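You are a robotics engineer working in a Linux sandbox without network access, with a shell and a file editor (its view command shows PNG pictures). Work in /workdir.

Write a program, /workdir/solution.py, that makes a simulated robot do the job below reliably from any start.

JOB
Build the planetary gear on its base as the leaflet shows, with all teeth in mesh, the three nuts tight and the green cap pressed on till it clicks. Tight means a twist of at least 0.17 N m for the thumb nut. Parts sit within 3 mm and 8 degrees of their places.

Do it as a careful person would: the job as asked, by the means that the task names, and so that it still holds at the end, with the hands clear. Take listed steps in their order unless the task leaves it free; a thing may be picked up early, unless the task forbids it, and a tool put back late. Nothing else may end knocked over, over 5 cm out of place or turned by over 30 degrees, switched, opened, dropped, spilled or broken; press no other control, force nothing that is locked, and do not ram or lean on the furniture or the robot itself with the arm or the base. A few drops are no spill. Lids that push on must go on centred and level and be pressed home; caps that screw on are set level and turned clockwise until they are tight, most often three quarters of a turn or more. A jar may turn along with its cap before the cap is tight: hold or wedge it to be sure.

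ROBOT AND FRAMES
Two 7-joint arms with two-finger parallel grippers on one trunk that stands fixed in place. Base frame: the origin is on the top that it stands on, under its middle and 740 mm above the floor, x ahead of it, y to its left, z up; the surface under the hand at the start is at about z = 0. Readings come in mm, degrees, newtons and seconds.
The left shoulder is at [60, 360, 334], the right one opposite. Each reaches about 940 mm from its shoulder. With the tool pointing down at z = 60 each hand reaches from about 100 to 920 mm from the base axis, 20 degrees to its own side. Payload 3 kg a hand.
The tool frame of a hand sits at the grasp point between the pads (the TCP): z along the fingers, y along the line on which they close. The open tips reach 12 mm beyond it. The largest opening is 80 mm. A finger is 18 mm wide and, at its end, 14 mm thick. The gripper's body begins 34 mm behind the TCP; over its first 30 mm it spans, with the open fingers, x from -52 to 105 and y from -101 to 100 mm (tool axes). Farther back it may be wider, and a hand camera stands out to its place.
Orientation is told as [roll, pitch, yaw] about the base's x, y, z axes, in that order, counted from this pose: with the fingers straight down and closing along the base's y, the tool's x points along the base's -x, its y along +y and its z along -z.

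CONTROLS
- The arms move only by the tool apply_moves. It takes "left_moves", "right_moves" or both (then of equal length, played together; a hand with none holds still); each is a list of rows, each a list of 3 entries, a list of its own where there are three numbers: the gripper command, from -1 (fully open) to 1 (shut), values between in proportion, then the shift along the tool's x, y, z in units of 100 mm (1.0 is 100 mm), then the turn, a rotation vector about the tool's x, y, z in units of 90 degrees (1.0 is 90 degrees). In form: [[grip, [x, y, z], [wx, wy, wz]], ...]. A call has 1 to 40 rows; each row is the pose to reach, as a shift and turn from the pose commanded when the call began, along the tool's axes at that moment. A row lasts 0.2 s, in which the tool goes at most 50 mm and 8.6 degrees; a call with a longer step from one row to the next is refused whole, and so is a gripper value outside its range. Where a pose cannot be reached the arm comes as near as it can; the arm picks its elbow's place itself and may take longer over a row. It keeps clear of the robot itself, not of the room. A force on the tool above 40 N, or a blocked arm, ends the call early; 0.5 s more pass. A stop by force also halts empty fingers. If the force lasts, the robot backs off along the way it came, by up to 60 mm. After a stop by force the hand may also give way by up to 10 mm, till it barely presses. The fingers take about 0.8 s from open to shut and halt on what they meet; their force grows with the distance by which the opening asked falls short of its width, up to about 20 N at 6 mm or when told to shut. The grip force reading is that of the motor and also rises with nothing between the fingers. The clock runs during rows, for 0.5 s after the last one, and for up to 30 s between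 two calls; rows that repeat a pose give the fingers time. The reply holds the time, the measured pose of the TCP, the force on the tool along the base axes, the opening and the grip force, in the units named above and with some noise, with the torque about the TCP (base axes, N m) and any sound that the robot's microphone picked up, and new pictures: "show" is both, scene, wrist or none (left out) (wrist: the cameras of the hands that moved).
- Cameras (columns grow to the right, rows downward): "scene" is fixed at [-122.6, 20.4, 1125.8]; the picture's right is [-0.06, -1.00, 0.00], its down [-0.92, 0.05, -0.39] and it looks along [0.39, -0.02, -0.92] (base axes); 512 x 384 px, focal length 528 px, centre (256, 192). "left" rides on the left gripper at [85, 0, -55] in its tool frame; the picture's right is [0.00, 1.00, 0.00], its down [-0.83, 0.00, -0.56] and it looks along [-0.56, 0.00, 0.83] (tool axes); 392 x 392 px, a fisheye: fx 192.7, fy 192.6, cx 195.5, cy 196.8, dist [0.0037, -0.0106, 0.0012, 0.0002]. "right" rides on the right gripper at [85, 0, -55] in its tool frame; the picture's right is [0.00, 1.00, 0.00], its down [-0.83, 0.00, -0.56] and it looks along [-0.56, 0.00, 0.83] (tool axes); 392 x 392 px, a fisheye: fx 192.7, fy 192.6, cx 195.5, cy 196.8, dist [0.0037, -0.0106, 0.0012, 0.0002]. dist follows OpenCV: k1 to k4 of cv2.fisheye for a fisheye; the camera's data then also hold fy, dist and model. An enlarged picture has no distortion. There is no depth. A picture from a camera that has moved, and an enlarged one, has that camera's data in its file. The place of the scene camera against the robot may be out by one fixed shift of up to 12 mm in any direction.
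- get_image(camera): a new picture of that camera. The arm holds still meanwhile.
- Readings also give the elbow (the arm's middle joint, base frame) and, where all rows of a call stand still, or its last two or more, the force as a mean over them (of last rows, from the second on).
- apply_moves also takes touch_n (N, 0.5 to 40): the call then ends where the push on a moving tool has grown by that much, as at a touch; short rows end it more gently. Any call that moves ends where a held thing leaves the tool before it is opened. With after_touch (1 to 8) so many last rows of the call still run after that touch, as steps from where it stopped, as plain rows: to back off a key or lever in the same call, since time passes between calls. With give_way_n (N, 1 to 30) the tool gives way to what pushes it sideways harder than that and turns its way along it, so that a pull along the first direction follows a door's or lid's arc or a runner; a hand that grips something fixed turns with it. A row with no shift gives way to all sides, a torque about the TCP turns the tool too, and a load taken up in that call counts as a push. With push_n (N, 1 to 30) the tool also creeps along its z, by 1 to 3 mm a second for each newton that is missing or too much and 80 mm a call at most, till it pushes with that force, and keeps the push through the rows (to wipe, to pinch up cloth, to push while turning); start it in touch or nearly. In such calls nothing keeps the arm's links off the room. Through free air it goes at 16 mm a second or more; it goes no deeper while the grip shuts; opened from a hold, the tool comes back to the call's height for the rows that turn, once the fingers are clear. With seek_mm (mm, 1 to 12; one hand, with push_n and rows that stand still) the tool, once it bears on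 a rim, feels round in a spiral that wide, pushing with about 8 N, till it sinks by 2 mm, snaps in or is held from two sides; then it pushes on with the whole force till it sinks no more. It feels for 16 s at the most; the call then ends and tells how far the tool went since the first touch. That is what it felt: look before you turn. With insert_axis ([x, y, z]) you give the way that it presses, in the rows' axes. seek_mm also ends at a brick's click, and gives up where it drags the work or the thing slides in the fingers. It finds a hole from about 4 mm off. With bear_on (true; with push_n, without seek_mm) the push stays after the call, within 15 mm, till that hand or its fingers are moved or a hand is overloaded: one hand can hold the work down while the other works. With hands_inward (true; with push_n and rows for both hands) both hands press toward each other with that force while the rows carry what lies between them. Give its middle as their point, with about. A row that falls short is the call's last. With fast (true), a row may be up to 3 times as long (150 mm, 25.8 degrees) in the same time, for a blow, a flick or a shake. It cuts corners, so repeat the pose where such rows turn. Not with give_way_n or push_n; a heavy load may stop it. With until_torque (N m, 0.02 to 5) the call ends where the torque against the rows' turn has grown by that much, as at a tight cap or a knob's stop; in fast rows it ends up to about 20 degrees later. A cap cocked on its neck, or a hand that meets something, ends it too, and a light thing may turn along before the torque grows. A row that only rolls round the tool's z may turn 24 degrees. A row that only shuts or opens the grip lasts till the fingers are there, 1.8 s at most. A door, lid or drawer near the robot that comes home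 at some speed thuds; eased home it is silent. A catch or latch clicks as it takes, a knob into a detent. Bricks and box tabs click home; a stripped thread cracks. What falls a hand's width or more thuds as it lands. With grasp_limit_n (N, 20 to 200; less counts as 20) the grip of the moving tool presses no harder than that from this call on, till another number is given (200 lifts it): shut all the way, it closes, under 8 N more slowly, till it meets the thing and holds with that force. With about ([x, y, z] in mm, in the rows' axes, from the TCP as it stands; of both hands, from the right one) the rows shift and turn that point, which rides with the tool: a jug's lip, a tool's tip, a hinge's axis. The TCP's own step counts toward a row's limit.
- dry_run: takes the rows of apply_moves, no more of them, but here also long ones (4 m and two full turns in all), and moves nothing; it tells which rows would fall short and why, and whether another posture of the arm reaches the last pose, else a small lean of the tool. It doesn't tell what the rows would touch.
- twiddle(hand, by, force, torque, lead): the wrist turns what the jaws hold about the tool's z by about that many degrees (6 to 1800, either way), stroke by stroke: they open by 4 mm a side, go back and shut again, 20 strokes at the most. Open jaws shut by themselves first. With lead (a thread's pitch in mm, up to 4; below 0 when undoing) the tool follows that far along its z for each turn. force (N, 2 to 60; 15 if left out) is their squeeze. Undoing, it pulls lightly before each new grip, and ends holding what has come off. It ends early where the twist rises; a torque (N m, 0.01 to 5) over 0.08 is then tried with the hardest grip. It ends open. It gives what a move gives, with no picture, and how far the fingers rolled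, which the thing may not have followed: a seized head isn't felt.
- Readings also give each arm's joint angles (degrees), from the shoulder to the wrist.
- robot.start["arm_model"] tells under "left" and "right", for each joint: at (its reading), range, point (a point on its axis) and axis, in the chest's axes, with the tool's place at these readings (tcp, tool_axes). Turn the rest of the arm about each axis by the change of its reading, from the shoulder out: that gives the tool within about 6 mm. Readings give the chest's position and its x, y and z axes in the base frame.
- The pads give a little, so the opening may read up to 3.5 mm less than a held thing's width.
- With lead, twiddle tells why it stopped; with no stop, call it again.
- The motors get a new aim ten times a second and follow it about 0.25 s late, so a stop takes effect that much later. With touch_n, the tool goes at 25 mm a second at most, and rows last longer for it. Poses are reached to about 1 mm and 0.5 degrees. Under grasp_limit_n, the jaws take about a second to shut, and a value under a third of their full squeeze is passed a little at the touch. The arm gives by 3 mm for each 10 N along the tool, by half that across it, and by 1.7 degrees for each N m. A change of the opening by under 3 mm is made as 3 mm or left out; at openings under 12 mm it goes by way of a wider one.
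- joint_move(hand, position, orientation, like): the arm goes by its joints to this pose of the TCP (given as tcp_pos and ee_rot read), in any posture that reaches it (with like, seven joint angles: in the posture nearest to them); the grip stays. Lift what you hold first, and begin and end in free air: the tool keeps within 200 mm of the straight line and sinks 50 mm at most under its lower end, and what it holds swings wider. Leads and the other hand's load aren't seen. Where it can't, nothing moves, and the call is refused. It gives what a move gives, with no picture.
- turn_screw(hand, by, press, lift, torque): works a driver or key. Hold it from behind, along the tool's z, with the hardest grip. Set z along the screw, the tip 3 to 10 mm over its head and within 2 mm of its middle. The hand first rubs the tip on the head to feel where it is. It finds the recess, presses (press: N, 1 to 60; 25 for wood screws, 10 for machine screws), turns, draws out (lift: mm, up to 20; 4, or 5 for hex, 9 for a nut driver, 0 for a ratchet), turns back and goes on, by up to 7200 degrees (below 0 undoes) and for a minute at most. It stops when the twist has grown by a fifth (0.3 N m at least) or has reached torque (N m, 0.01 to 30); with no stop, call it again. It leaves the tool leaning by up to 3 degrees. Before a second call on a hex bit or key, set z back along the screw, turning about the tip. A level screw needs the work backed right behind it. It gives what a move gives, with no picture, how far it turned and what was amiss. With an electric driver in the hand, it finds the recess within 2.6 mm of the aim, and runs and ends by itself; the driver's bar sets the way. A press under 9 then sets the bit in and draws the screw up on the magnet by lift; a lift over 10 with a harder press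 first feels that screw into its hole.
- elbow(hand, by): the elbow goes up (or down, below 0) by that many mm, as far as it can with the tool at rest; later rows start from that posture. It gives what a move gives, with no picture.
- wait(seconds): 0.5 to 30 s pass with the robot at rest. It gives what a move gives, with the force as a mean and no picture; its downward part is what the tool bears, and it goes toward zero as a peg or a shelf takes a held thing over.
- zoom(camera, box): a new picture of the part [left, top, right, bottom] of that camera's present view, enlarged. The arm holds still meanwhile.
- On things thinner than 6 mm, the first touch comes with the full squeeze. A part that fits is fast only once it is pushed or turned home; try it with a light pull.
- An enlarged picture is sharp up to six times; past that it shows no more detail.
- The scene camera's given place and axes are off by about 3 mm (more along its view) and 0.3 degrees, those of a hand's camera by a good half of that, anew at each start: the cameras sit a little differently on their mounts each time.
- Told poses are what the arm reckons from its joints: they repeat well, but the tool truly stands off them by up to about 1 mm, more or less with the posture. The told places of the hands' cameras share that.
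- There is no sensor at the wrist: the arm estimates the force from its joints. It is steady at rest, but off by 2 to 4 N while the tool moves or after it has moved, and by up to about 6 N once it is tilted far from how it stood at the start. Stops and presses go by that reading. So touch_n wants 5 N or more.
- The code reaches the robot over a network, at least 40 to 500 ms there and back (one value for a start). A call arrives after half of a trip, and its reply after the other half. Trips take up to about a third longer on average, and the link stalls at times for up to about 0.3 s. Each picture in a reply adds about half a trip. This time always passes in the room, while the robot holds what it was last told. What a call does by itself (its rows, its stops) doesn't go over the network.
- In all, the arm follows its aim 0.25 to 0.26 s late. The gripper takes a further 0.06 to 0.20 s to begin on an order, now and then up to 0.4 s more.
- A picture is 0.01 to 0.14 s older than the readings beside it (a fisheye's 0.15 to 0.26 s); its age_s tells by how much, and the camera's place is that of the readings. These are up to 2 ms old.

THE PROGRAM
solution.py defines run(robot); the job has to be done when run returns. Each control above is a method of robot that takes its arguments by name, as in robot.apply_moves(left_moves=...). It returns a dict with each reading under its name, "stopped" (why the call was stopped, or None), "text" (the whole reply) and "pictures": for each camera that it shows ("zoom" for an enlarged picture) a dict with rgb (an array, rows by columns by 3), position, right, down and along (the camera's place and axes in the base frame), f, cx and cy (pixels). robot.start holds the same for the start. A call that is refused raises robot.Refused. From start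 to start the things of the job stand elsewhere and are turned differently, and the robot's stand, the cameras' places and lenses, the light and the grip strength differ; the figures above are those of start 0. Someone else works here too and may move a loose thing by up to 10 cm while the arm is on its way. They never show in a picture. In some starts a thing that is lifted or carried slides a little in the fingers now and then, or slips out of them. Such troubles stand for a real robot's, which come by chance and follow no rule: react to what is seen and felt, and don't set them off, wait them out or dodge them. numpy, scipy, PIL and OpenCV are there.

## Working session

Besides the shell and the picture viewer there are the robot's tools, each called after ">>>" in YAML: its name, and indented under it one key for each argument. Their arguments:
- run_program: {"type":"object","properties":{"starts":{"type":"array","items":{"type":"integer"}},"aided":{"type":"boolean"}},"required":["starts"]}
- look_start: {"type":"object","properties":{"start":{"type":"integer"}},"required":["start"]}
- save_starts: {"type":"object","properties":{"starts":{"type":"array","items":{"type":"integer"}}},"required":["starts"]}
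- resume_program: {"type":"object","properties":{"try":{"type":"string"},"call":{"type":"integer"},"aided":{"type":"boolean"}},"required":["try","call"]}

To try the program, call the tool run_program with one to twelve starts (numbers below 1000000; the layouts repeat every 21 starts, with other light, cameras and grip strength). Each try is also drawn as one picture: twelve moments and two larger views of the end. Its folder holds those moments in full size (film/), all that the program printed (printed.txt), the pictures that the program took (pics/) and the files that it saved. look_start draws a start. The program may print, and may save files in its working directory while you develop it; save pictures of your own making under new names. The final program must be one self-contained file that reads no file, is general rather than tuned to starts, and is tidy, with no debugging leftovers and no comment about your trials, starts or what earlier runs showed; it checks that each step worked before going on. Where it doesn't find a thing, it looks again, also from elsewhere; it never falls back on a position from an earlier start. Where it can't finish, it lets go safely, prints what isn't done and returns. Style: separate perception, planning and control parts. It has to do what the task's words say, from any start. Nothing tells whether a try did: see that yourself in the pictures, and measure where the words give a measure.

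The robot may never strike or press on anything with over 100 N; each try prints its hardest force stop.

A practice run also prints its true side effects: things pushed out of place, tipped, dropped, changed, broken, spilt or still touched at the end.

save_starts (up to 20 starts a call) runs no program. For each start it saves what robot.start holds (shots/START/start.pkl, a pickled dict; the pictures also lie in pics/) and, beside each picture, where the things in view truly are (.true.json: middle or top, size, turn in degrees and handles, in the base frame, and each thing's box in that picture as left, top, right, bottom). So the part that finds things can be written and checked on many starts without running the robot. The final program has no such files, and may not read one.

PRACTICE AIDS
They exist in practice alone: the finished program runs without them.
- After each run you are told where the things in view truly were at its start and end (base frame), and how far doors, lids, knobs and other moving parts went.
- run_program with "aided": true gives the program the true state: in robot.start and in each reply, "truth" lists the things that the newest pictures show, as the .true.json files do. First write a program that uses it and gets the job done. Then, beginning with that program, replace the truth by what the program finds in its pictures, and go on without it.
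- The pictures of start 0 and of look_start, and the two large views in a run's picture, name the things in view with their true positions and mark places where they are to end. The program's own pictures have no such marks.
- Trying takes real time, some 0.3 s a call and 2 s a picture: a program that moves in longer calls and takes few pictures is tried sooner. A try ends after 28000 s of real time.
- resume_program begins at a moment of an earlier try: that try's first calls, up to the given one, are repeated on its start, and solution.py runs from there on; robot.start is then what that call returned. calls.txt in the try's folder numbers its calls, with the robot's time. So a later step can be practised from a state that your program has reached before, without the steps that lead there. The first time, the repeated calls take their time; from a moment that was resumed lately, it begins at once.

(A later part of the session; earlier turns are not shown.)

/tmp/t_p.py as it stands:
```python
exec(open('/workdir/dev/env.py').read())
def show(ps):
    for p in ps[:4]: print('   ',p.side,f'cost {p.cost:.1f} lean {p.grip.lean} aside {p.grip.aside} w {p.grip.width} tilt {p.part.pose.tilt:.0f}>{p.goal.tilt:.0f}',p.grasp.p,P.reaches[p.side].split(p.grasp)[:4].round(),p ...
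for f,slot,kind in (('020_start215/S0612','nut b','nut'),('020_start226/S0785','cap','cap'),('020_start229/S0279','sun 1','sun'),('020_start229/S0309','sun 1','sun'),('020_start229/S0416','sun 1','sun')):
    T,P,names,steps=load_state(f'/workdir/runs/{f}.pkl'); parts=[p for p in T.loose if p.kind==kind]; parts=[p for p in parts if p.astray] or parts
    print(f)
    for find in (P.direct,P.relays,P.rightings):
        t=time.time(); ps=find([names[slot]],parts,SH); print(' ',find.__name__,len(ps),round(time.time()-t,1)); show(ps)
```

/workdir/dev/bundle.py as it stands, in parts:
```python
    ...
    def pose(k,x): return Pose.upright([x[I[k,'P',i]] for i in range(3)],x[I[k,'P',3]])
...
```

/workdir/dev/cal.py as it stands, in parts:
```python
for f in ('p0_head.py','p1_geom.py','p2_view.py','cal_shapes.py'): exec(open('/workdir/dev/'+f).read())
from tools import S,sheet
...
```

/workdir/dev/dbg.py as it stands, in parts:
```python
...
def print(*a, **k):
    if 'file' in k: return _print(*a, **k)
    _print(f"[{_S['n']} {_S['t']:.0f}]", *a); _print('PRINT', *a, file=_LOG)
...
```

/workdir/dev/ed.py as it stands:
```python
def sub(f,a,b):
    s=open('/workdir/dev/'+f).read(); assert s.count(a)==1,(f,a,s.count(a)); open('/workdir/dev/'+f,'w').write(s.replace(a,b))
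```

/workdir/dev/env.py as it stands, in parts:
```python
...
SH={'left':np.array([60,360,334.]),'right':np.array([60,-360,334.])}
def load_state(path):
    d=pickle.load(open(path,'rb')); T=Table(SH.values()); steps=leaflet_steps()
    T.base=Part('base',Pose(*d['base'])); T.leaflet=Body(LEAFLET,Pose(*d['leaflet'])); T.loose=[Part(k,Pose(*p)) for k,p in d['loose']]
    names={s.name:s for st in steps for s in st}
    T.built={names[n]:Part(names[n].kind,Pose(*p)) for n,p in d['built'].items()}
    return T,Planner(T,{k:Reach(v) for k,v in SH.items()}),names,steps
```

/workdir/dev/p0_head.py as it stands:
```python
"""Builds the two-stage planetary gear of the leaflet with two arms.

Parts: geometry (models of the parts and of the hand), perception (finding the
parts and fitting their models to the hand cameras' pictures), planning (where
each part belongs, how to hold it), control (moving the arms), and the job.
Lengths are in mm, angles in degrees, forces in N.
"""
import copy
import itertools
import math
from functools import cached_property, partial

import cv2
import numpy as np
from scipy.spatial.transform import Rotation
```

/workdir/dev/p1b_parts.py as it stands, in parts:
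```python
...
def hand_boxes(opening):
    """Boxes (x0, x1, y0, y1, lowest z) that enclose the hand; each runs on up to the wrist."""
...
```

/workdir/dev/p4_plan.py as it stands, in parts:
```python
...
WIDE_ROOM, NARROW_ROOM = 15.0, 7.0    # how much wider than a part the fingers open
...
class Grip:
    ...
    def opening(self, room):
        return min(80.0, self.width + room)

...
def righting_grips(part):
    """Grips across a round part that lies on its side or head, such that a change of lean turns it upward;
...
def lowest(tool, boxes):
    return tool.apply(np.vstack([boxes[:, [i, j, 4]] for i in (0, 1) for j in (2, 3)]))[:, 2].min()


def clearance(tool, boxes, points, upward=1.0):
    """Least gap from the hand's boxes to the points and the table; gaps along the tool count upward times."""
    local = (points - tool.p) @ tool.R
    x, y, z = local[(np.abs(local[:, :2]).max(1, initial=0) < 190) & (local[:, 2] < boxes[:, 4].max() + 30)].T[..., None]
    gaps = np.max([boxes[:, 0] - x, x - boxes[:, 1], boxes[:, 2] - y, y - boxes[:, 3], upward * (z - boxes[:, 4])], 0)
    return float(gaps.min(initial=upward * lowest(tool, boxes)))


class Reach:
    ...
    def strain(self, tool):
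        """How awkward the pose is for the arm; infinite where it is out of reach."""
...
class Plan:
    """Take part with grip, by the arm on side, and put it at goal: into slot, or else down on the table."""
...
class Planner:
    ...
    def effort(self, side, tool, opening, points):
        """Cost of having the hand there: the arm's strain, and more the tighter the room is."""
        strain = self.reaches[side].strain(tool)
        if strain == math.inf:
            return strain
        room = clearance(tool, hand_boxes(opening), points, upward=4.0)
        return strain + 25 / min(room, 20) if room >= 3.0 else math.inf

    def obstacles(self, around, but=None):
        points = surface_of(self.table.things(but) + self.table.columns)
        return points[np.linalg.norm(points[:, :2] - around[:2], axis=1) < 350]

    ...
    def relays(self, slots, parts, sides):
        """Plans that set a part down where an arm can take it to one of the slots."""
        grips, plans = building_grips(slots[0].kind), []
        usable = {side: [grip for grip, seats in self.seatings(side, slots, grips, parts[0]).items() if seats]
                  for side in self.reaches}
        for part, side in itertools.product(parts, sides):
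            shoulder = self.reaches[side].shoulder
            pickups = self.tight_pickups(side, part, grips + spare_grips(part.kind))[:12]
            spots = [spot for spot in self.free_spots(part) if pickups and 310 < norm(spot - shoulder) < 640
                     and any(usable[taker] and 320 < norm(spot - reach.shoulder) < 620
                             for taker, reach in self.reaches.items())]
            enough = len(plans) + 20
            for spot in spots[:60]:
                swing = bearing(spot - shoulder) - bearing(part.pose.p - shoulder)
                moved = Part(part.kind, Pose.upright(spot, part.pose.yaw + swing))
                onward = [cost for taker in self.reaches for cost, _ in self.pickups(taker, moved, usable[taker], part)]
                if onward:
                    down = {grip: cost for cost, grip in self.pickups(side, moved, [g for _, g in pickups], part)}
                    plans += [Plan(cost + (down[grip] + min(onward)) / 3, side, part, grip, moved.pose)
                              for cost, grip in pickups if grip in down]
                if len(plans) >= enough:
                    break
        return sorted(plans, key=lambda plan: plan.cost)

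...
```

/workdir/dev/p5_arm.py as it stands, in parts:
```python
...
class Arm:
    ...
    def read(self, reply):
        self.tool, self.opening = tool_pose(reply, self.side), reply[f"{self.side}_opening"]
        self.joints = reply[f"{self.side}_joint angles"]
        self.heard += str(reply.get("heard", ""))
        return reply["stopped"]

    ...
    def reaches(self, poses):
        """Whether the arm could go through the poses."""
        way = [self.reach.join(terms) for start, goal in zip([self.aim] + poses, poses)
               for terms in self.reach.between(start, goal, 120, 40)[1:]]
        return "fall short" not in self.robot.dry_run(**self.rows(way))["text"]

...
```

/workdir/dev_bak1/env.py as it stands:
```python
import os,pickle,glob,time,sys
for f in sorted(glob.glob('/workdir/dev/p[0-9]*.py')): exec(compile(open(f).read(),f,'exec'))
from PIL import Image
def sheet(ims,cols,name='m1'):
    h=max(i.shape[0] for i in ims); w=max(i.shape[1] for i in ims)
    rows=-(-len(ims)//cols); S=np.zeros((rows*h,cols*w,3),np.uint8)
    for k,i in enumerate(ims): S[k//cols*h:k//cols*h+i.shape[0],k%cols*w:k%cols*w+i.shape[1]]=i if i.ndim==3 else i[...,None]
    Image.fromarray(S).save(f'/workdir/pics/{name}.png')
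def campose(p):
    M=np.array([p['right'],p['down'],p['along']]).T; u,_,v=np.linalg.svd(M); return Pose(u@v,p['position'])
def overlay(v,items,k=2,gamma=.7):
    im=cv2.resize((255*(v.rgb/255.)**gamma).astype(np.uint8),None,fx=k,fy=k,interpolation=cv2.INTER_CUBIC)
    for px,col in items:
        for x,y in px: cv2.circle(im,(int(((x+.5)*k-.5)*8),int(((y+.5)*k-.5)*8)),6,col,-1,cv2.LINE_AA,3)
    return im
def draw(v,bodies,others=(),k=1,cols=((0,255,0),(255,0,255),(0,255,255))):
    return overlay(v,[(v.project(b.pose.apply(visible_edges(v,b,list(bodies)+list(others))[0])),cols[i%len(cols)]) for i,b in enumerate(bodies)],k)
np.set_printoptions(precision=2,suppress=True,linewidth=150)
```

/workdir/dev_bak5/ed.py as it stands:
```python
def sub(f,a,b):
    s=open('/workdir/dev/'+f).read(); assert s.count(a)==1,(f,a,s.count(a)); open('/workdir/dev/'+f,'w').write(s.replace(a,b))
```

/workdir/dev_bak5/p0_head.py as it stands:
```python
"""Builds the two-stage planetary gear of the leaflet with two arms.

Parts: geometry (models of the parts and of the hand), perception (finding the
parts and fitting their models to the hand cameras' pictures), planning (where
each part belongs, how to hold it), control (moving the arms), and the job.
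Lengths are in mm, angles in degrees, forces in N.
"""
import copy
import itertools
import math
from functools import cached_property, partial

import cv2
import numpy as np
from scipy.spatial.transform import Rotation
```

```bash
cd /workdir/dev; cat p1b_parts.py; sed -n 1,250p p1_geom.py
```

```text
def thrice(make):
    return [make(angle) for angle in (0, 120, 240)]


# Every part stands on z = 0 of its own frame, with a tooth, arm, lug or flat on its x axis.
PIN_CIRCLE, POST_CIRCLE = 36.0, 74.0
PLATE_TOP, POST_TOP, STAGE_HEIGHT = 12.0, 88.0, 25.0
BASE_FEET, TOOTH_HEIGHT = 2.25, 10.0
GEAR = [Prism(circle(14.5, count=48), 0.0, 10.0),
        Prism(toothed([(13.5, 2.0), (17.5, 2.3), (20.35, 1.03)], 12), 1.2, 8.8),
        Prism(toothed([(13.5, 1.2), (19.9, 0.3)], 12), 0.2, 9.8, seen=False)]


def carrier_outline():
    corner = [(39 + 6 * math.sin(a), -2 - 6 * math.cos(a)) for a in np.linspace(0, np.pi / 2, 5)]
    hub = [polar(14.1, angle)[:2] for angle in np.linspace(34.6, 85.4, 6)]
    return repeated(corner + [(x, -y) for x, y in corner[::-1]] + hub, 3)


def lug(angle, height):
    centre = polar(POST_CIRCLE, angle)
    return Prism(circle(9.5, centre), 0.0, height, [circle(3.55, centre)], 0.5)


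def post(angle):
    centre = polar(POST_CIRCLE, angle)
    return [Prism(circle(2.92, centre), PLATE_TOP, 70.5), Prism(circle(3.1, centre), 70.5, POST_TOP, bevel=1.0)]


SHAPES = {
    "base": Shape([Prism(rectangle(-80.1, 98.1, -89.9, 89.9), 0.0, PLATE_TOP, bevel=1.0),
                   Prism(circle(7.4), PLATE_TOP, 25.8, bevel=1.0)] + sum(thrice(post), [])
                  + [Prism(circle(5.0, (x, y), 16), PLATE_TOP, 14.1) for x in (-68.3, 86.2) for y in (-78, 78)], 2.0),
    "bush": Shape([Prism(circle(14.0), 0.0, 9.0, [circle(7.8)], 0.6)]),
    "carrier": Shape([Prism(carrier_outline(), 0.0, 5.0, [hexagon(15.5)])]
                     + thrice(lambda a: Prism(circle(4.0, polar(PIN_CIRCLE, a)), 5.0, 22.0, bevel=2.0))),
    "ring": Shape([Prism(circle(66.05, count=144), 15.0, 25.0, [circle(57.2, count=144)]),
                   Prism(circle(60.0), 16.0, 23.8, [toothed([(52.0, 3.15), (58.0, 1.3)], 36) @ about_z(5)[:2, :2].T])]
                  + thrice(lambda a: lug(a, 25.0)), 2.5),
    "planet": Shape(GEAR + [Prism(circle(9.0), 10.0, 18.0, [circle(4.3)], 0.6)]),
    "sun": Shape(GEAR + [Prism(circle(12.0), 10.0, 19.8, bevel=0.6), Prism(hexagon(15.0), 19.8, 24.9, bevel=0.4)]),
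    "bridge": Shape([Prism(circle(22.0), 10.2, 15.0, [circle(14.2)])]
                    + thrice(lambda a: Prism(rectangle(17, 68, -8.05, 8.05) @ about_z(a)[:2, :2].T, 10.2, 15.0))
                    + thrice(lambda a: lug(a, 15.0)), 2.0),
    "nut": Shape([Prism(circle(12.25), 4.0, 13.2, [circle(3.45)], 0.5), Prism(circle(7.5), 0.0, 4.0, [circle(3.45)])]),
    "wheel": Shape([Prism(circle(25.85), 16.0, 28.0, [circle(7.65)], 0.5), Prism(circle(13.8), 0.0, 16.0)]),
    "cap": Shape([Prism(circle(10.8), 5.3, 15.3, bevel=0.8), Prism(circle(6.7), 0.0, 5.3)], 1.0),
}
LEAFLET = Shape([Prism(rectangle(0, 302, -211, 211), -3.0, 0.0, seen=False)])
LEAFLET_LEAN = Pose(rotation([0, -60, 0]), [0, 0, 4])
COLUMN = Shape([Prism(circle(80.0, count=32), 0.0, 330.0, seen=False)])
COUNT = {"bush": 1, "carrier": 2, "ring": 2, "planet": 6, "sun": 2, "bridge": 1, "nut": 3, "wheel": 1, "cap": 1}
PERIOD = {"carrier": 120, "ring": 120, "bridge": 120, "planet": 30, "sun": 60, "wheel": 20}    # others are round


class Part(Body):
    def __init__(self, kind, pose):
        super().__init__(SHAPES[kind], pose)
        self.kind = kind
        self.doubtful = False    # whether it may have tumbled since it was last seen

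    @property
    def middle(self):
        return self.pose.apply(self.shape.height / 2 * UPRIGHT)

    @property
    def upright(self):
        return self.pose.tilt < 1.0

    @property
    def astray(self):
        """Whether it does not simply stand on the table."""
        return not self.upright or self.pose.p[2] > 1.0


# The hand, in its tool frame (z along the fingers).
TIP = 12.0
DOWN = np.diag([-1.0, 1.0, -1.0])


def hand_boxes(opening):
    """Boxes (x0, x1, y0, y1, lowest z) that enclose the hand; each runs on up to the wrist."""
    half = opening / 2
    boxes = [(-20, 20, -102, 102, -34), (-52, -26, -17, 17, -38), (70, 106, -12, 12, -44),
             (20, 72, -5, 5, -66), (-55, 55, -55, 55, -98)]
    for side in (-1, 1):
        boxes += [(-9, 9, *sorted((side * half, side * (half + 14.5))), TIP),
                  (-12, 12, *sorted((side * half, side * (half + 27))), -8)]
    return np.array(boxes, float)


def finger_body(tool, opening):
    """The fingers and the palm, as things that block the hand camera's view."""
    half = opening / 2
    prisms = [Prism(rectangle(-20, 20, -102, 102), -60, -32, seen=False)]
    for side in (-1, 1):
        prisms += [Prism(rectangle(-10, 10, *sorted((side * (half - 0.7), side * (half + 15)))), -10, TIP, seen=False),
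                   Prism(rectangle(-13, 13, *sorted((side * (half + 1), side * (half + 28)))), -32, -3, seen=False)]
    return Body(Shape(prisms), tool)


class PadOutline:
    """The edges of the wide open pads that the hand camera sees, as (y, z) ends in the plane x = 9."""

    SEGMENTS = [((49.3, 8.0), (49.3, -3.5)), ((48.0, -6.3), (41.0, -12.5)),
                ((41.5, 9.7), (48.0, 9.7)), ((34.5, -14.3), (38.0, -14.3))]
    prisms = ()

    def edges(self, eye):
        points, tangents = [], []
        for (first, last), side in itertools.product(self.SEGMENTS, (-1, 1)):
            first, last = (np.array([9.0, side * y, z]) for y, z in (first, last))
            count = round(norm(last - first) / 0.7)
            points.append(np.linspace(first, last, count))
            tangents.append(np.tile((last - first) / norm(last - first), (count, 1)))
        return np.array([np.vstack(points), np.vstack(tangents), np.vstack(points)])

# =============================================================================
# Geometry
# =============================================================================

UPRIGHT = np.array([0.0, 0.0, 1.0])


def rotation(vector):
    return Rotation.from_rotvec(vector, degrees=True).as_matrix()


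def about_z(angle):
    return rotation([0.0, 0.0, angle])


def polar(radius, angle):
    return radius * np.array([math.cos(math.radians(angle)), math.sin(math.radians(angle)), 0.0])


def bearing(vector):
    return math.degrees(math.atan2(vector[1], vector[0]))


def wrap(angle, period=360.0):
    return (angle + period / 2) % period - period / 2


def norm(vector):
    return float(np.linalg.norm(vector))


def thinned(rows, most):
    return rows[np.unique(np.linspace(0, len(rows) - 1, most).astype(int))] if len(rows) else rows


class Pose:
    """A rigid placement: rotation matrix R and position p."""

    def __init__(self, R, p):
        self.R, self.p = np.array(R, float), np.array(p, float)

    @staticmethod
    def upright(p, yaw=0.0):
        return Pose(about_z(yaw), p)

    def __matmul__(self, other):
        return Pose(self.R @ other.R, self.R @ other.p + self.p)

    def inverse(self):
        return Pose(self.R.T, -self.R.T @ self.p)

    def apply(self, points):
        return np.asarray(points, float) @ self.R.T + self.p

    def toward(self, other, share):
        """The pose that share of the way to the other."""
        turn = Rotation.from_matrix(other.R @ self.R.T).as_rotvec(degrees=True)
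        return Pose(rotation(turn * share) @ self.R, self.p + (other.p - self.p) * share)

    def apart(self, other):
        """Distance and angle to the other pose."""
        return norm(other.p - self.p), math.degrees(Rotation.from_matrix(other.R @ self.R.T).magnitude())

    def shifted(self, shift):
        return Pose(self.R, self.p + shift)

    def raised(self, height):
        return self.shifted([0.0, 0.0, height])

    def turned(self, angle, centre=None):
        """Turned about the vertical through centre (default: its own position)."""
        centre = self.p if centre is None else centre
        return Pose(about_z(angle) @ self.R, centre + about_z(angle) @ (self.p - centre))

    @property
    def yaw(self):
        return math.degrees(math.atan2(self.R[1, 0] - self.R[0, 1], self.R[0, 0] + self.R[1, 1]))

    @property
    def tilt(self):
        return math.degrees(math.acos(np.clip(self.R[2, 2], -1, 1)))


def circle(radius, centre=(0.0, 0.0), count=None):
    count = count or 4 * max(6, round(radius * 1.1))
    angles = np.arange(count) * 2 * np.pi / count
    return np.stack([np.cos(angles), np.sin(angles)], 1) * radius + np.asarray(centre)[:2]


def repeated(points, count):
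    """The points, then their copies turned about the origin."""
    return np.vstack([np.asarray(points, float) @ about_z(360 * k / count)[:2, :2].T for k in range(count)])


def hexagon(across_flats):
    return repeated([[across_flats / 2, across_flats / math.sqrt(12)]], 6)


def rectangle(x0, x1, y0, y1):
    return np.array([[x0, y0], [x1, y0], [x1, y1], [x0, y1]], float)


def toothed(flank, count):
    """Gear outline with a tooth on the x axis; flank lists (radius, half width) from root to tip."""
    return repeated([(r, -w) for r, w in flank] + [(r, w) for r, w in flank[::-1]], count)


class Prism:
    """Upright prism from z0 to z1 with bevelled rims; the outline and the holes run counter-clockwise."""

    CELL = 0.2

    def __init__(self, outline, z0, z1, holes=(), bevel=0.0, seen=True):
        self.loops = [outline] + [hole[::-1] for hole in holes]
        self.z0, self.z1, self.bevel, self.seen = z0, z1, bevel, seen
        self.corner = outline.min(0) - 2 * self.CELL
        self.mask = np.zeros(np.ceil(np.ptp(outline, axis=0) / self.CELL).astype(int)[::-1] + 5, np.uint8)
        cv2.fillPoly(self.mask, [np.round((loop - self.corner) / self.CELL * 16).astype(np.int32)
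                                 for loop in self.loops], 1, shift=4)
        self.middle = (outline.min(0) + outline.max(0)) / 2
        self.reach = np.linalg.norm(outline - self.middle, axis=1).max()

    def covers(self, xy):
        cell = np.round((xy - self.corner) / self.CELL).astype(int)
        rows, columns = self.mask.shape
        return self.mask[np.clip(cell[..., 1], 0, rows - 1), np.clip(cell[..., 0], 0, columns - 1)] > 0

    def contains(self, points):
        return self.covers(points[:, :2]) & (points[:, 2] > self.z0) & (points[:, 2] < self.z1)

    def hides(self, points, eye):
        """Which of the points this prism hides from the eye."""
        rays = eye - points
        rise = np.where(np.abs(rays[:, 2]) < 1e-6, 1e-6, rays[:, 2])
        ends = np.sort(np.clip((np.array([[self.z0], [self.z1]]) - points[:, 2]) / rise, 0, 1), axis=0)
        first, last = (points[:, :2] + rays[:, :2] * end[:, None] for end in ends)
        lengths = np.linalg.norm(last - first, axis=1)
        near = (ends[1] > ends[0]) & (np.linalg.norm((first + last) / 2 - self.middle, axis=1)
                                      < self.reach + lengths / 2)
        hidden = np.zeros(len(points), bool)
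        if near.any():
            steps = np.linspace(0, 1, int(np.clip(lengths[near].max() / 0.8, 3, 60)))[:, None, None]
            hidden[near] = self.covers(first[near] + (last - first)[near] * steps).any(0)
        return hidden


class Shape:
    """A solid made of prisms, with sample points along its edges."""

    GAP = 0.45

    def __init__(self, prisms, spacing=1.5):
        self.prisms, self.spacing = prisms, spacing
        rims = [self._rim(prism, loop, top) for prism in prisms if prism.seen
                for loop in prism.loops for top in (True, False)]
        self.rims = np.concatenate(rims, axis=1) if rims else np.zeros((5, 0, 3))
        self.radius = max(np.linalg.norm(prism.loops[0], axis=1).max() for prism in prisms)
        self.height = max(prism.z1 for prism in prisms)

    def contains(self, points):
        return np.any([prism.contains(points) for prism in self.prisms], axis=0)

    def covers(self, xy):
        return np.any([prism.covers(xy) for prism in self.prisms], axis=0)

    @cached_property
    def surface(self):
        """Points on the solid's tops and sides, for keeping the hand off it."""
        points = []
        for prism in self.prisms:
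            step = min(max(4.0, prism.reach / 12), 12.0)
            span = np.arange(-prism.reach, prism.reach, step)
            top = np.stack(np.meshgrid(span, span), -1).reshape(-1, 2) + prism.middle
            rim = np.vstack([np.linspace(a, b, math.ceil(norm(b - a) / step), endpoint=False)
                             for loop in prism.loops for a, b in zip(loop, np.roll(loop, -1, axis=0))])
            heights = np.linspace(prism.z0, prism.z1, 2 + int((prism.z1 - prism.z0) / 20))
            layers = [(top[prism.covers(top)], prism.z1)] + [(rim, z) for z in heights]
            points += [np.c_[xy, np.full(len(xy), z)] for xy, z in layers]
        return np.vstack(points)

    @cached_property
    def core(self):
        """Some points inside the solid."""
        span = np.linspace(-self.radius, self.radius, 21)
        points = np.array(list(itertools.product(np.arange(1.0, self.height, 2.0), span, span)))[:, ::-1]
        return thinned(points[self.contains(points)], 40)

    def _rim(self, prism, loop, top):
        """Along one level edge: points, tangents, probes (points just outside), and the bevel's
        depth along the normals of the wall and of the flat."""
        sides = np.roll(loop, -1, axis=0) - loop
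        lengths = np.linalg.norm(sides, axis=1)
        counts = np.maximum(np.round(lengths / self.spacing), 1).astype(int)
        side = np.repeat(np.arange(len(loop)), counts)
        along = np.concatenate([(np.arange(n) + 0.5) / n for n in counts])[:, None]
        points = np.c_[loop[side] + sides[side] * along, np.full(len(side), prism.z1 if top else prism.z0)]
        tangents = np.c_[sides[side] / lengths[side, None], np.zeros(len(side))]
        wall, flat = np.cross(tangents, UPRIGHT), np.tile(UPRIGHT if top else -UPRIGHT, (len(side), 1))
        beside, across, beyond = (self.contains(points + self.GAP * step) for step in (wall - flat, wall + flat, flat - wall))
        real = ~beside & (across == beyond) & ~(across & top)
        bevel = prism.bevel * ~across[:, None]
        return np.array([points, tangents, points + self.GAP * (wall + UPRIGHT), bevel * wall, bevel * flat])[:, real]

    def _rims_from(self, eye):
        """A bevelled rim shows as the bevel's outer edge; where it faces the eye it is vague, and counts less."""
        points, tangents, probes, wall, flat = self.rims
        sees_wall, sees_flat, sees_bevel = (((eye - points) * normal).sum(1) > 0 for normal in (wall, flat, wall + flat))
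        vague = sees_wall & sees_flat
        share = np.where(vague, 0.5, sees_flat == sees_bevel)[:, None]
        rims = np.array([points - share * flat - (1 - share) * wall, tangents, probes])
        return rims[:, ~vague | (np.arange(len(vague)) % 4 == 0)]

    def edges(self, eye):
        """The rims, and the upright edges that are outlines as seen from the eye."""
        found = [self._rims_from(eye)]
        for prism in self.prisms:
            for loop in prism.loops if prism.seen and prism.z1 - prism.z0 > 2 * self.spacing else ():
                sides = np.roll(loop, -1, axis=0) - loop
                normals = sides[:, ::-1] * [1, -1] / np.linalg.norm(sides, axis=1)[:, None]
                facing = ((eye[:2] - loop) * normals).sum(1) > 0
                before = np.roll(normals, 1, axis=0)
                turning = (facing != np.roll(facing, 1)) & ((before * sides).sum(1) < 0)
                outward = (normals + before)[turning]
                outward *= self.GAP / np.linalg.norm(outward, axis=1)[:, None]
                heights = np.arange(prism.z0 + self.spacing, prism.z1 - self.spacing / 2, self.spacing)
                points = np.c_[np.tile(loop[turning], (len(heights), 1)), np.repeat(heights, turning.sum())]
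                probes = points + np.c_[np.tile(outward, (len(heights), 1)), np.zeros(len(points))]
                upright = np.array([points, np.tile([0.0, 0.0, 1.0], (len(points), 1)), probes])
                found.append(upright[:, ~self.contains(probes)])
        return np.concatenate(found, axis=1)


class Body:
    """A shape at a pose."""

    def __init__(self, shape, pose):
        self.shape, self.pose = shape, pose

    def hides(self, points, eye):
        inverse = self.pose.inverse()
        points, eye = inverse.apply(points), inverse.apply(eye)
        hidden = np.zeros(len(points), bool)
        for prism in self.shape.prisms:
            hidden |= prism.hides(points, eye)
        return hidden

    @property
    def surface(self):
        return self.pose.apply(self.shape.surface)
```

```bash
cd /workdir/dev; cat > /tmp/t_prof.py <<'EOF'
exec(open('/workdir/dev/env.py').read())
import cProfile,pstats
T,P,names,steps=load_state('/workdir/runs/020_start215/S0612.pkl'); parts=[p for p in T.loose if p.kind=='nut']
print([(p.pose.p,p.astray) for p in parts], T.base.pose.p)
pr=cProfile.Profile(); pr.enable(); ps=P.relays([names['nut b']],parts,SH); pr.disable()
pstats.Stats(pr).sort_stats('cumulative').print_stats(22)
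EOF
python3 /tmp/t_prof.py 2>&1 | head -60
```

```text
[(array([407.17, -15.98,   0.  ]), np.False_)] [294.71  -9.47   2.25]
         3118225 function calls (3118217 primitive calls) in 39.476 seconds

   Ordered by: cumulative time
   List reduced from 196 to 22 due to restriction <22>

   ncalls  tottime  percall  cumtime  percall filename:lineno(function)
        1    0.042    0.042   39.476   39.476 /workdir/dev/p4_plan.py:396(relays)
      151    0.016    0.000   38.738    0.257 /workdir/dev/p4_plan.py:323(pickups)
     7177    0.105    0.000   38.479    0.005 /workdir/dev/p4_plan.py:311(approach)
    13543    1.939    0.000   38.268    0.003 /workdir/dev/p4_plan.py:299(effort)
     9260   17.630    0.002   32.525    0.004 /workdir/dev/p4_plan.py:205(clearance)
        2    0.004    0.002   20.771   10.386 /workdir/dev/p4_plan.py:329(tight_pickups)
   107287   14.393    0.000   14.393    0.000 {method 'reduce' of 'numpy.ufunc' objects}
    18522    0.022    0.000    6.076    0.000 {method 'max' of 'numpy.ndarray' objects}
    13543    0.275    0.000    3.682    0.000 /workdir/dev/p4_plan.py:231(strain)
    13543    0.716    0.000    3.099    0.000 /workdir/dev/p4_plan.py:219(split)
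     9260    0.246    0.000    0.630    0.000 /workdir/dev/p4_plan.py:201(lowest)
    33005    0.022    0.000    0.464    0.000 /workdir/dev/p1_geom.py:13(about_z)
    33689    0.446    0.000    0.446    0.000 /workdir/dev/p1_geom.py:9(rotation)
        2    0.014    0.007    0.376    0.188 /workdir/dev/p4_plan.py:344(seatings)
      155    0.077    0.000    0.319    0.002 /workdir/dev/p4_plan.py:307(obstacles)
```

```bash
cd /workdir/dev; cat > /tmp/e12.py <<'EOF'
from ed import sub
sub('p4_plan.py','''    """Least gap from the hand's boxes to the points and the table; gaps along the tool count upward times."""
    local = (points - tool.p) @ tool.R
    x, y, z = local[(np.abs(local[:, :2]).max(1, initial=0) < 190) & (local[:, 2] < boxes[:, 4].max() + 30)].T[..., None]
    gaps = np.max([boxes[:, 0] - x, x - boxes[:, 1], boxes[:, 2] - y, y - boxes[:, 3], upward * (z - boxes[:, 4])], 0)
    return float(gaps.min(initial=upward * lowest(tool, boxes)))
''','''    """Least gap, up to 30 mm, from the hand's boxes to the points and the table;
    gaps along the tool count upward times."""
    x, y, z = local = tool.R.T @ (points - tool.p).T
    reach = np.abs(boxes[:, :4]).max() + 30
    x, y, z = local[:, (abs(x) < reach) & (abs(y) < reach) & (z < boxes[:, 4].max() + 30)]
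    gaps = [reduce(np.maximum, (x0 - x, x - x1, y0 - y, y - y1, upward * (z - z1))).min(initial=30.0)
            for x0, x1, y0, y1, z1 in boxes]
    return float(min(*gaps, upward * lowest(tool, boxes)))
''')
sub('p0_head.py','from functools import cached_property, partial','from functools import cached_property, partial, reduce')
sub('p4_plan.py','''                if onward:
                    down = {grip: cost for cost, grip in self.pickups(side, moved, [g for _, g in pickups], part)}
                    plans += [Plan(cost + (down[grip] + min(onward)) / 3, side, part, grip, moved.pose)
                              for cost, grip in pickups if grip in down]
''','''                points = self.obstacles(spot, but=part)
                for cost, grip in pickups if onward else ():
                    down = self.effort(side, moved.pose @ grip.pose, grip.opening(NARROW_ROOM), points)
                    if down < math.inf:
                        plans.append(Plan(cost + (down + min(onward)) / 3, side, part, grip, moved.pose))
''')
EOF
PYTHONPATH=. python3 /tmp/e12.py; python3 /tmp/t_p.py
```

```text
020_start215/S0612
  direct 0 0.3
  relays 40 7.5
    right cost 19.8 lean 12 aside -22 w 24.5 tilt 0>0 [407.03 -37.98  18.61] [473.  43.  19. -43.] [ 419.86 -149.44   18.61] [417.  30.  19. -45.] low 0.0 80.0
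    right cost 19.8 lean 12 aside -22 w 24.5 tilt 0>0 [407.03 -37.98  18.61] [473.  43.  19. -43.] [ 439.86 -129.44   18.61] [444.  31.  19. -45.] low 0.0 80.0
    right cost 19.9 lean 12 aside -22 w 24.5 tilt 0>0 [407.03 -37.98  18.61] [473.  43.  19. -43.] [439.86 -89.45  18.61] [466.  35.  19. -45.] low 0.0 80.0
    right cost 19.9 lean 12 aside -22 w 24.5 tilt 0>0 [407.03 -37.98  18.61] [473.  43.  19. -43.] [ 439.86 -109.44   18.61] [455.  33.  19. -45.] low 0.0 80.0
  rightings 0 0.0
020_start226/S0785
  direct 0 0.1
  relays 0 0.6
  rightings 0 0.8
020_start229/S0279
  direct 0 0.0
  relays 0 0.5
  rightings 36 2.2
    right cost 41.4 lean -12 aside 0.0 w 40.5 tilt 111>42 [ 362.19 -227.33   28.97] [330.  24.  29.  30.] [ 469.96 -514.05   25.41] [438. -21.  25.   0.] low 5.6 55.5
    right cost 41.4 lean -12 aside 0.0 w 40.5 tilt 111>42 [ 362.19 -227.33   30.97] [330.  24.  31.  30.] [ 471.71 -514.71   25.41] [440. -21.  25.   0.] low 4.9 55.5
    right cost 41.7 lean -12 aside 0.0 w 40.5 tilt 111>42 [ 362.19 -227.33   28.97] [330.  24.  29.  30.] [ 510.32 -472.9    25.41] [464. -14.  25.   0.] low 5.6 55.5
    right cost 41.7 lean -12 aside 0.0 w 40.5 tilt 111>42 [ 362.19 -227.33   28.97] [330.  24.  29.  30.] [ 469.79 -534.48   25.41] [445. -23.  25.   0.] low 5.6 55.5
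020_start229/S0309
  direct 0 0.0
  relays 4 1.0
    right cost 12.7 lean 57 aside 0.0 w 24.0 tilt 77>0 [ 351.98 -243.95   30.2 ] [314.  22.  30.  24.] [ 385.13 -450.83   26.08] [338. -16.  26.  10.] low 0.0 39.0
    right cost 13.6 lean 57 aside 0.0 w 24.0 tilt 77>0 [ 351.98 -243.95   30.2 ] [314.  22.  30.  24.] [ 385.15 -389.9    26.08] [327.  -5.  26.  10.] low 0.0 39.0
    right cost 13.9 lean 57 aside 0.0 w 24.0 tilt 77>0 [ 351.98 -243.95   30.2 ] [314.  22.  30.  24.] [ 385.16 -410.21   26.08] [329.  -9.  26.  10.] low 0.0 39.0
    right cost 14.0 lean 57 aside 0.0 w 24.0 tilt 77>0 [ 351.98 -243.95   30.2 ] [314.  22.  30.  24.] [ 385.16 -430.53   26.08] [333. -12.  26.  10.] low 0.0 39.0
  rightings 36 2.2
    right cost 24.2 lean -12 aside 0.0 w 40.5 tilt 77>20 [ 362.29 -227.21   31.3 ] [330.  24.  31.  30.] [ 366.12 -222.05   17.35] [336.  24.  17.  29.] low 0.4 55.5
    right cost 24.2 lean -12 aside 0.0 w 40.5 tilt 77>20 [ 362.29 -227.21   29.3 ] [330.  24.  29.  30.] [ 365.12 -223.4    17.35] [334.  24.  17.  29.] low 1.5 55.5
    right cost 24.9 lean -12 aside 0.0 w 40.5 tilt 77>20 [ 362.29 -227.21   29.3 ] [330.  24.  29.  30.] [ 404.73 -183.13   17.35] [387.  27.  17.  29.] low 1.5 55.5
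    right cost 24.9 lean -12 aside 0.0 w 40.5 tilt 77>20 [ 362.29 -227.21   31.3 ] [330.  24.  31.  30.] [ 405.66 -181.73   17.35] [389.  27.  17.  29.] low 0.4 55.5
020_start229/S0416
  direct 0 0.0
  relays 0 0.4
  rightings 18 1.7
    right cost 23.9 lean -12 aside 0.0 w 40.5 tilt 77>20 [ 363.61 -471.64   29.29] [323. -20.  29.   0.] [ 368.06 -473.27   17.35] [328. -20.  17.   0.] low 1.5 55.5
    right cost 23.9 lean -12 aside 0.0 w 40.5 tilt 77>20 [ 363.61 -471.64   31.29] [323. -20.  31.   0.] [ 369.64 -473.85   17.35] [330. -20.  17.   0.] low 0.4 55.5
    right cost 24.5 lean -12 aside 0.0 w 40.5 tilt 77>20 [ 363.61 -471.64   29.29] [323. -20.  29.   0.] [ 327.18 -535.02   17.35] [319. -33.  17.   0.] low 1.5 55.5
    right cost 24.5 lean -12 aside 0.0 w 40.5 tilt 77>20 [ 363.61 -471.64   31.29] [323. -20.  31.   0.] [ 328.59 -535.94   17.35] [321. -33.  17.   0.] low 0.4 55.5
```

```bash
cd /workdir/dev; cat > /tmp/t_cap.py <<'EOF'
exec(open('/workdir/dev/env.py').read())
T,P,names,steps=load_state('/workdir/runs/020_start226/S0785.pkl'); part=[p for p in T.loose if p.kind=='cap'][0]
print('base',T.base.pose.p,T.base.pose.yaw,'cap',part.middle,part.pose.R[:,2])
pts=P.obstacles(part.pose.p,but=part)
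for side in SH:
  for g in righting_grips(part):
    tool=part.pose@g.pose; s=P.reaches[side].strain(tool)
    if s<1e9:
        b=hand_boxes(g.opening(NARROW_ROOM))
        print(side,g.width,g.lean,'y',tool.R[:,1],'z',tool.R[:,2],'strain %.1f'%s,[round(clearance(tool,b[i:i+1],pts,4.0),1) for i in range(len(b))])
EOF
python3 /tmp/t_cap.py
```

```text
base [294.69  -9.59   2.25] 0.13457578225437405 cap [301.5   93.93   9.71] [-0.94 -0.34 -0.02]
left 21.6 -24 y [ 0.34 -0.94  0.  ] z [-0.38 -0.14 -0.91] strain 5.1 [-19.9, 10.4, 30.0, 30.0, 30.0, 18.6, 30.0, -4.4, -0.9]
left 21.6 -24 y [ 0.34 -0.94  0.  ] z [-0.38 -0.14 -0.91] strain 5.1 [-19.9, 9.6, 30.0, 30.0, 30.0, 18.9, 30.0, -4.4, -1.1]
left 21.6 -12 y [ 0.34 -0.94  0.  ] z [-0.2  -0.07 -0.98] strain 2.9 [-19.9, 1.4, 30.0, 30.0, 30.0, 18.6, 30.0, -4.4, -3.5]
left 21.6 -12 y [ 0.34 -0.94  0.  ] z [-0.2  -0.07 -0.98] strain 2.9 [-20.0, 0.9, 30.0, 30.0, 30.0, 18.9, 30.0, -4.4, -2.4]
left 21.6 0 y [ 0.34 -0.94  0.  ] z [-0.  0. -1.] strain 0.8 [-19.9, -5.0, 30.0, 30.0, 30.0, 18.6, 30.0, -4.4, -3.9]
left 21.6 0 y [ 0.34 -0.94  0.  ] z [-0.  0. -1.] strain 0.8 [-19.9, -5.0, 30.0, 30.0, 30.0, 18.9, 30.0, -4.4, -3.9]
left 21.6 15 y [ 0.34 -0.94  0.  ] z [ 0.24  0.09 -0.97] strain 3.7 [-20.0, -6.8, 30.0, 30.0, 18.4, 18.6, 22.3, -4.4, -8.0]
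left 21.6 15 y [ 0.34 -0.94  0.  ] z [ 0.24  0.09 -0.97] strain 3.7 [-20.0, -6.8, 30.0, 30.0, 22.0, 18.9, 23.3, -4.4, -7.5]
left 21.6 30 y [ 0.34 -0.94  0.  ] z [ 0.47  0.17 -0.87] strain 7.7 [-20.0, -5.2, 30.0, 18.0, -8.6, 18.6, 18.9, -6.9, -11.5]
left 21.6 30 y [ 0.34 -0.94  0.  ] z [ 0.47  0.17 -0.87] strain 7.7 [-20.0, -4.4, 30.0, 19.0, -7.6, 18.9, 18.9, -6.9, -11.9]
left 21.6 -24 y [-0.34  0.94 -0.  ] z [ 0.38  0.14 -0.91] strain 5.9 [-20.0, 18.1, -10.5, 5.2, 15.8, -4.4, -10.1, 18.6, 18.9]
left 21.6 -24 y [-0.34  0.94 -0.  ] z [ 0.38  0.14 -0.91] strain 5.9 [-20.0, 18.5, -10.5, 5.2, 17.6, -4.6, -9.6, 18.9, 18.9]
left 21.6 -12 y [-0.34  0.94 -0.  ] z [ 0.2   0.07 -0.98] strain 2.7 [-20.0, 22.2, 17.0, 5.2, 21.0, -4.4, -7.3, 18.6, 22.3]
left 21.6 -12 y [-0.34  0.94 -0.  ] z [ 0.2   0.07 -0.98] strain 2.7 [-20.0, 22.2, 16.6, 5.2, 25.4, -4.4, -7.3, 18.9, 24.5]
left 21.6 0 y [-0.34  0.94 -0.  ] z [-0.  0. -1.] strain 0.6 [-19.9, 25.5, 6.7, 5.2, 30.0, -4.4, -3.9, 18.6, 30.0]
left 21.6 0 y [-0.34  0.94 -0.  ] z [-0.  0. -1.] strain 0.6 [-19.9, 25.5, 6.7, 5.2, 30.0, -4.4, -3.9, 18.9, 30.0]
left 21.6 15 y [-0.34  0.94 -0.  ] z [-0.24 -0.09 -0.97] strain 3.3 [-20.0, 29.4, -1.3, 19.7, 30.0, -4.4, -2.7, 18.6, 30.0]
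left 21.6 15 y [-0.34  0.94 -0.  ] z [-0.24 -0.09 -0.97] strain 3.3 [-19.7, 29.2, -1.3, 27.4, 30.0, -4.4, -2.4, 18.9, 30.0]
left 21.6 30 y [-0.34  0.94 -0.  ] z [-0.47 -0.17 -0.87] strain 6.0 [-19.9, 22.9, 5.6, 30.0, 30.0, -4.4, -0.7, 18.6, 30.0]
left 21.6 30 y [-0.34  0.94 -0.  ] z [-0.47 -0.17 -0.87] strain 6.0 [-19.8, 26.5, 10.5, 30.0, 30.0, -4.4, -0.9, 22.5, 30.0]
left 15.3 -24 y [0.94 0.34 0.  ] z [ 0.14 -0.38 -0.91] strain 6.8 [9.8, 23.5, 30.0, 30.0, 30.0, -3.7, 10.3, 6.0, 27.9]
left 15.3 -12 y [0.94 0.34 0.  ] z [ 0.07 -0.2  -0.98] strain 2.9 [1.8, 0.4, 30.0, 30.0, 30.0, -2.0, 8.7, 8.4, 25.4]
left 15.3 0 y [0.94 0.34 0.  ] z [-0.  0. -1.] strain 0.0 [-9.8, -11.2, 30.0, 30.0, 30.0, -0.8, 5.6, 9.0, 24.1]
left 15.3 15 y [0.94 0.34 0.  ] z [-0.09  0.24 -0.97] strain 2.0 [-20.0, -12.9, 30.0, 30.0, -4.3, 0.2, 4.3, 9.0, 15.8]
left 15.3 30 y [0.94 0.34 0.  ] z [-0.17  0.47 -0.87] strain 4.1 [-19.9, -13.0, 30.0, 30.0, -30.6, -3.7, -8.2, 8.6, 7.3]
left 15.3 45 y [0.94 0.34 0.  ] z [-0.24  0.67 -0.71] strain 6.2 [-20.0, -12.9, 30.0, 16.3, -39.9, -7.1, -12.0, -1.6, -3.1]
right 21.6 -24 y [ 0.34 -0.94  0.  ] z [-0.38 -0.14 -0.91] strain 6.3 [-19.9, 10.4, 30.0, 30.0, 30.0, 18.6, 30.0, -4.4, -0.9]
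right 21.6 -24 y [ 0.34 -0.94  0.  ] z [-0.38 -0.14 -0.91] strain 6.3 [-19.9, 9.6, 30.0, 30.0, 30.0, 18.9, 30.0, -4.4, -1.1]
right 21.6 -12 y [ 0.34 -0.94  0.  ] z [-0.2  -0.07 -0.98] strain 3.7 [-19.9, 1.4, 30.0, 30.0, 30.0, 18.6, 30.0, -4.4, -3.5]
right 21.6 -12 y [ 0.34 -0.94  0.  ] z [-0.2  -0.07 -0.98] strain 3.7 [-20.0, 0.9, 30.0, 30.0, 30.0, 18.9, 30.0, -4.4, -2.4]
right 21.6 0 y [ 0.34 -0.94  0.  ] z [-0.  0. -1.] strain 1.2 [-19.9, -5.0, 30.0, 30.0, 30.0, 18.6, 30.0, -4.4, -3.9]
right 21.6 0 y [ 0.34 -0.94  0.  ] z [-0.  0. -1.] strain 1.2 [-19.9, -5.0, 30.0, 30.0, 30.0, 18.9, 30.0, -4.4, -3.9]
right 21.6 15 y [ 0.34 -0.94  0.  ] z [ 0.24  0.09 -0.97] strain 3.6 [-20.0, -6.8, 30.0, 30.0, 18.4, 18.6, 22.3, -4.4, -8.0]
right 21.6 15 y [ 0.34 -0.94  0.  ] z [ 0.24  0.09 -0.97] strain 3.6 [-20.0, -6.8, 30.0, 30.0, 22.0, 18.9, 23.3, -4.4, -7.5]
right 21.6 30 y [ 0.34 -0.94  0.  ] z [ 0.47  0.17 -0.87] strain 5.9 [-20.0, -5.2, 30.0, 18.0, -8.6, 18.6, 18.9, -6.9, -11.5]
right 21.6 30 y [ 0.34 -0.94  0.  ] z [ 0.47  0.17 -0.87] strain 5.9 [-20.0, -4.4, 30.0, 19.0, -7.6, 18.9, 18.9, -6.9, -11.9]
right 21.6 45 y [ 0.34 -0.94  0.  ] z [ 0.67  0.24 -0.71] strain 10.1 [-20.0, -11.7, 13.7, -4.8, -53.9, -6.1, -11.6, -7.2, -11.6]
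right 21.6 45 y [ 0.34 -0.94  0.  ] z [ 0.67  0.24 -0.71] strain 10.1 [-20.0, -10.3, 15.1, -4.8, -54.0, -6.1, -11.0, -7.2, -11.8]
right 21.6 -24 y [-0.34  0.94 -0.  ] z [ 0.38  0.14 -0.91] strain 4.0 [-20.0, 18.1, -10.5, 5.2, 15.8, -4.4, -10.1, 18.6, 18.9]
right 21.6 -24 y [-0.34  0.94 -0.  ] z [ 0.38  0.14 -0.91] strain 4.0 [-20.0, 18.5, -10.5, 5.2, 17.6, -4.6, -9.6, 18.9, 18.9]
right 21.6 -12 y [-0.34  0.94 -0.  ] z [ 0.2   0.07 -0.98] strain 2.1 [-20.0, 22.2, 17.0, 5.2, 21.0, -4.4, -7.3, 18.6, 22.3]
right 21.6 -12 y [-0.34  0.94 -0.  ] z [ 0.2   0.07 -0.98] strain 2.1 [-20.0, 22.2, 16.6, 5.2, 25.4, -4.4, -7.3, 18.9, 24.5]
right 21.6 0 y [-0.34  0.94 -0.  ] z [-0.  0. -1.] strain 0.3 [-19.9, 25.5, 6.7, 5.2, 30.0, -4.4, -3.9, 18.6, 30.0]
right 21.6 0 y [-0.34  0.94 -0.  ] z [-0.  0. -1.] strain 0.3 [-19.9, 25.5, 6.7, 5.2, 30.0, -4.4, -3.9, 18.9, 30.0]
right 21.6 15 y [-0.34  0.94 -0.  ] z [-0.24 -0.09 -0.97] strain 3.4 [-20.0, 29.4, -1.3, 19.7, 30.0, -4.4, -2.7, 18.6, 30.0]
right 21.6 15 y [-0.34  0.94 -0.  ] z [-0.24 -0.09 -0.97] strain 3.4 [-19.7, 29.2, -1.3, 27.4, 30.0, -4.4, -2.4, 18.9, 30.0]
right 21.6 30 y [-0.34  0.94 -0.  ] z [-0.47 -0.17 -0.87] strain 6.7 [-19.9, 22.9, 5.6, 30.0, 30.0, -4.4, -0.7, 18.6, 30.0]
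right 21.6 30 y [-0.34  0.94 -0.  ] z [-0.47 -0.17 -0.87] strain 6.7 [-19.8, 26.5, 10.5, 30.0, 30.0, -4.4, -0.9, 22.5, 30.0]
right 21.6 45 y [-0.34  0.94 -0.  ] z [-0.67 -0.24 -0.71] strain 9.8 [-12.9, 19.4, 30.0, 30.0, 14.0, -4.4, 2.6, 18.6, 30.0]
right 21.6 45 y [-0.34  0.94 -0.  ] z [-0.67 -0.24 -0.71] strain 9.8 [-14.3, 19.4, 30.0, 30.0, 15.4, -4.4, 1.5, 22.5, 30.0]
right 15.3 -24 y [-0.94 -0.34 -0.  ] z [-0.14  0.38 -0.91] strain 4.0 [-20.0, 25.5, -10.5, -5.0, -22.9, 9.0, 10.3, 0.6, -3.2]
right 15.3 -12 y [-0.94 -0.34 -0.  ] z [-0.07  0.2  -0.98] strain 2.0 [-20.0, 27.2, -11.7, -0.8, 3.6, 9.0, 17.1, -0.0, 4.4]
right 15.3 0 y [-0.94 -0.34 -0.  ] z [-0.  0. -1.] strain 0.1 [-9.8, 30.0, -11.3, 12.7, 30.0, 9.0, 24.1, -0.8, 5.6]
right 15.3 15 y [-0.94 -0.34 -0.  ] z [ 0.09 -0.24 -0.97] strain 3.3 [3.9, 30.0, 3.2, 21.4, 30.0, 7.8, 26.8, -2.4, 9.2]
right 15.3 30 y [-0.94 -0.34 -0.  ] z [ 0.17 -0.47 -0.87] strain 6.5 [13.5, 30.0, 30.0, 30.0, 27.7, 8.4, 30.0, -4.5, 10.7]
```

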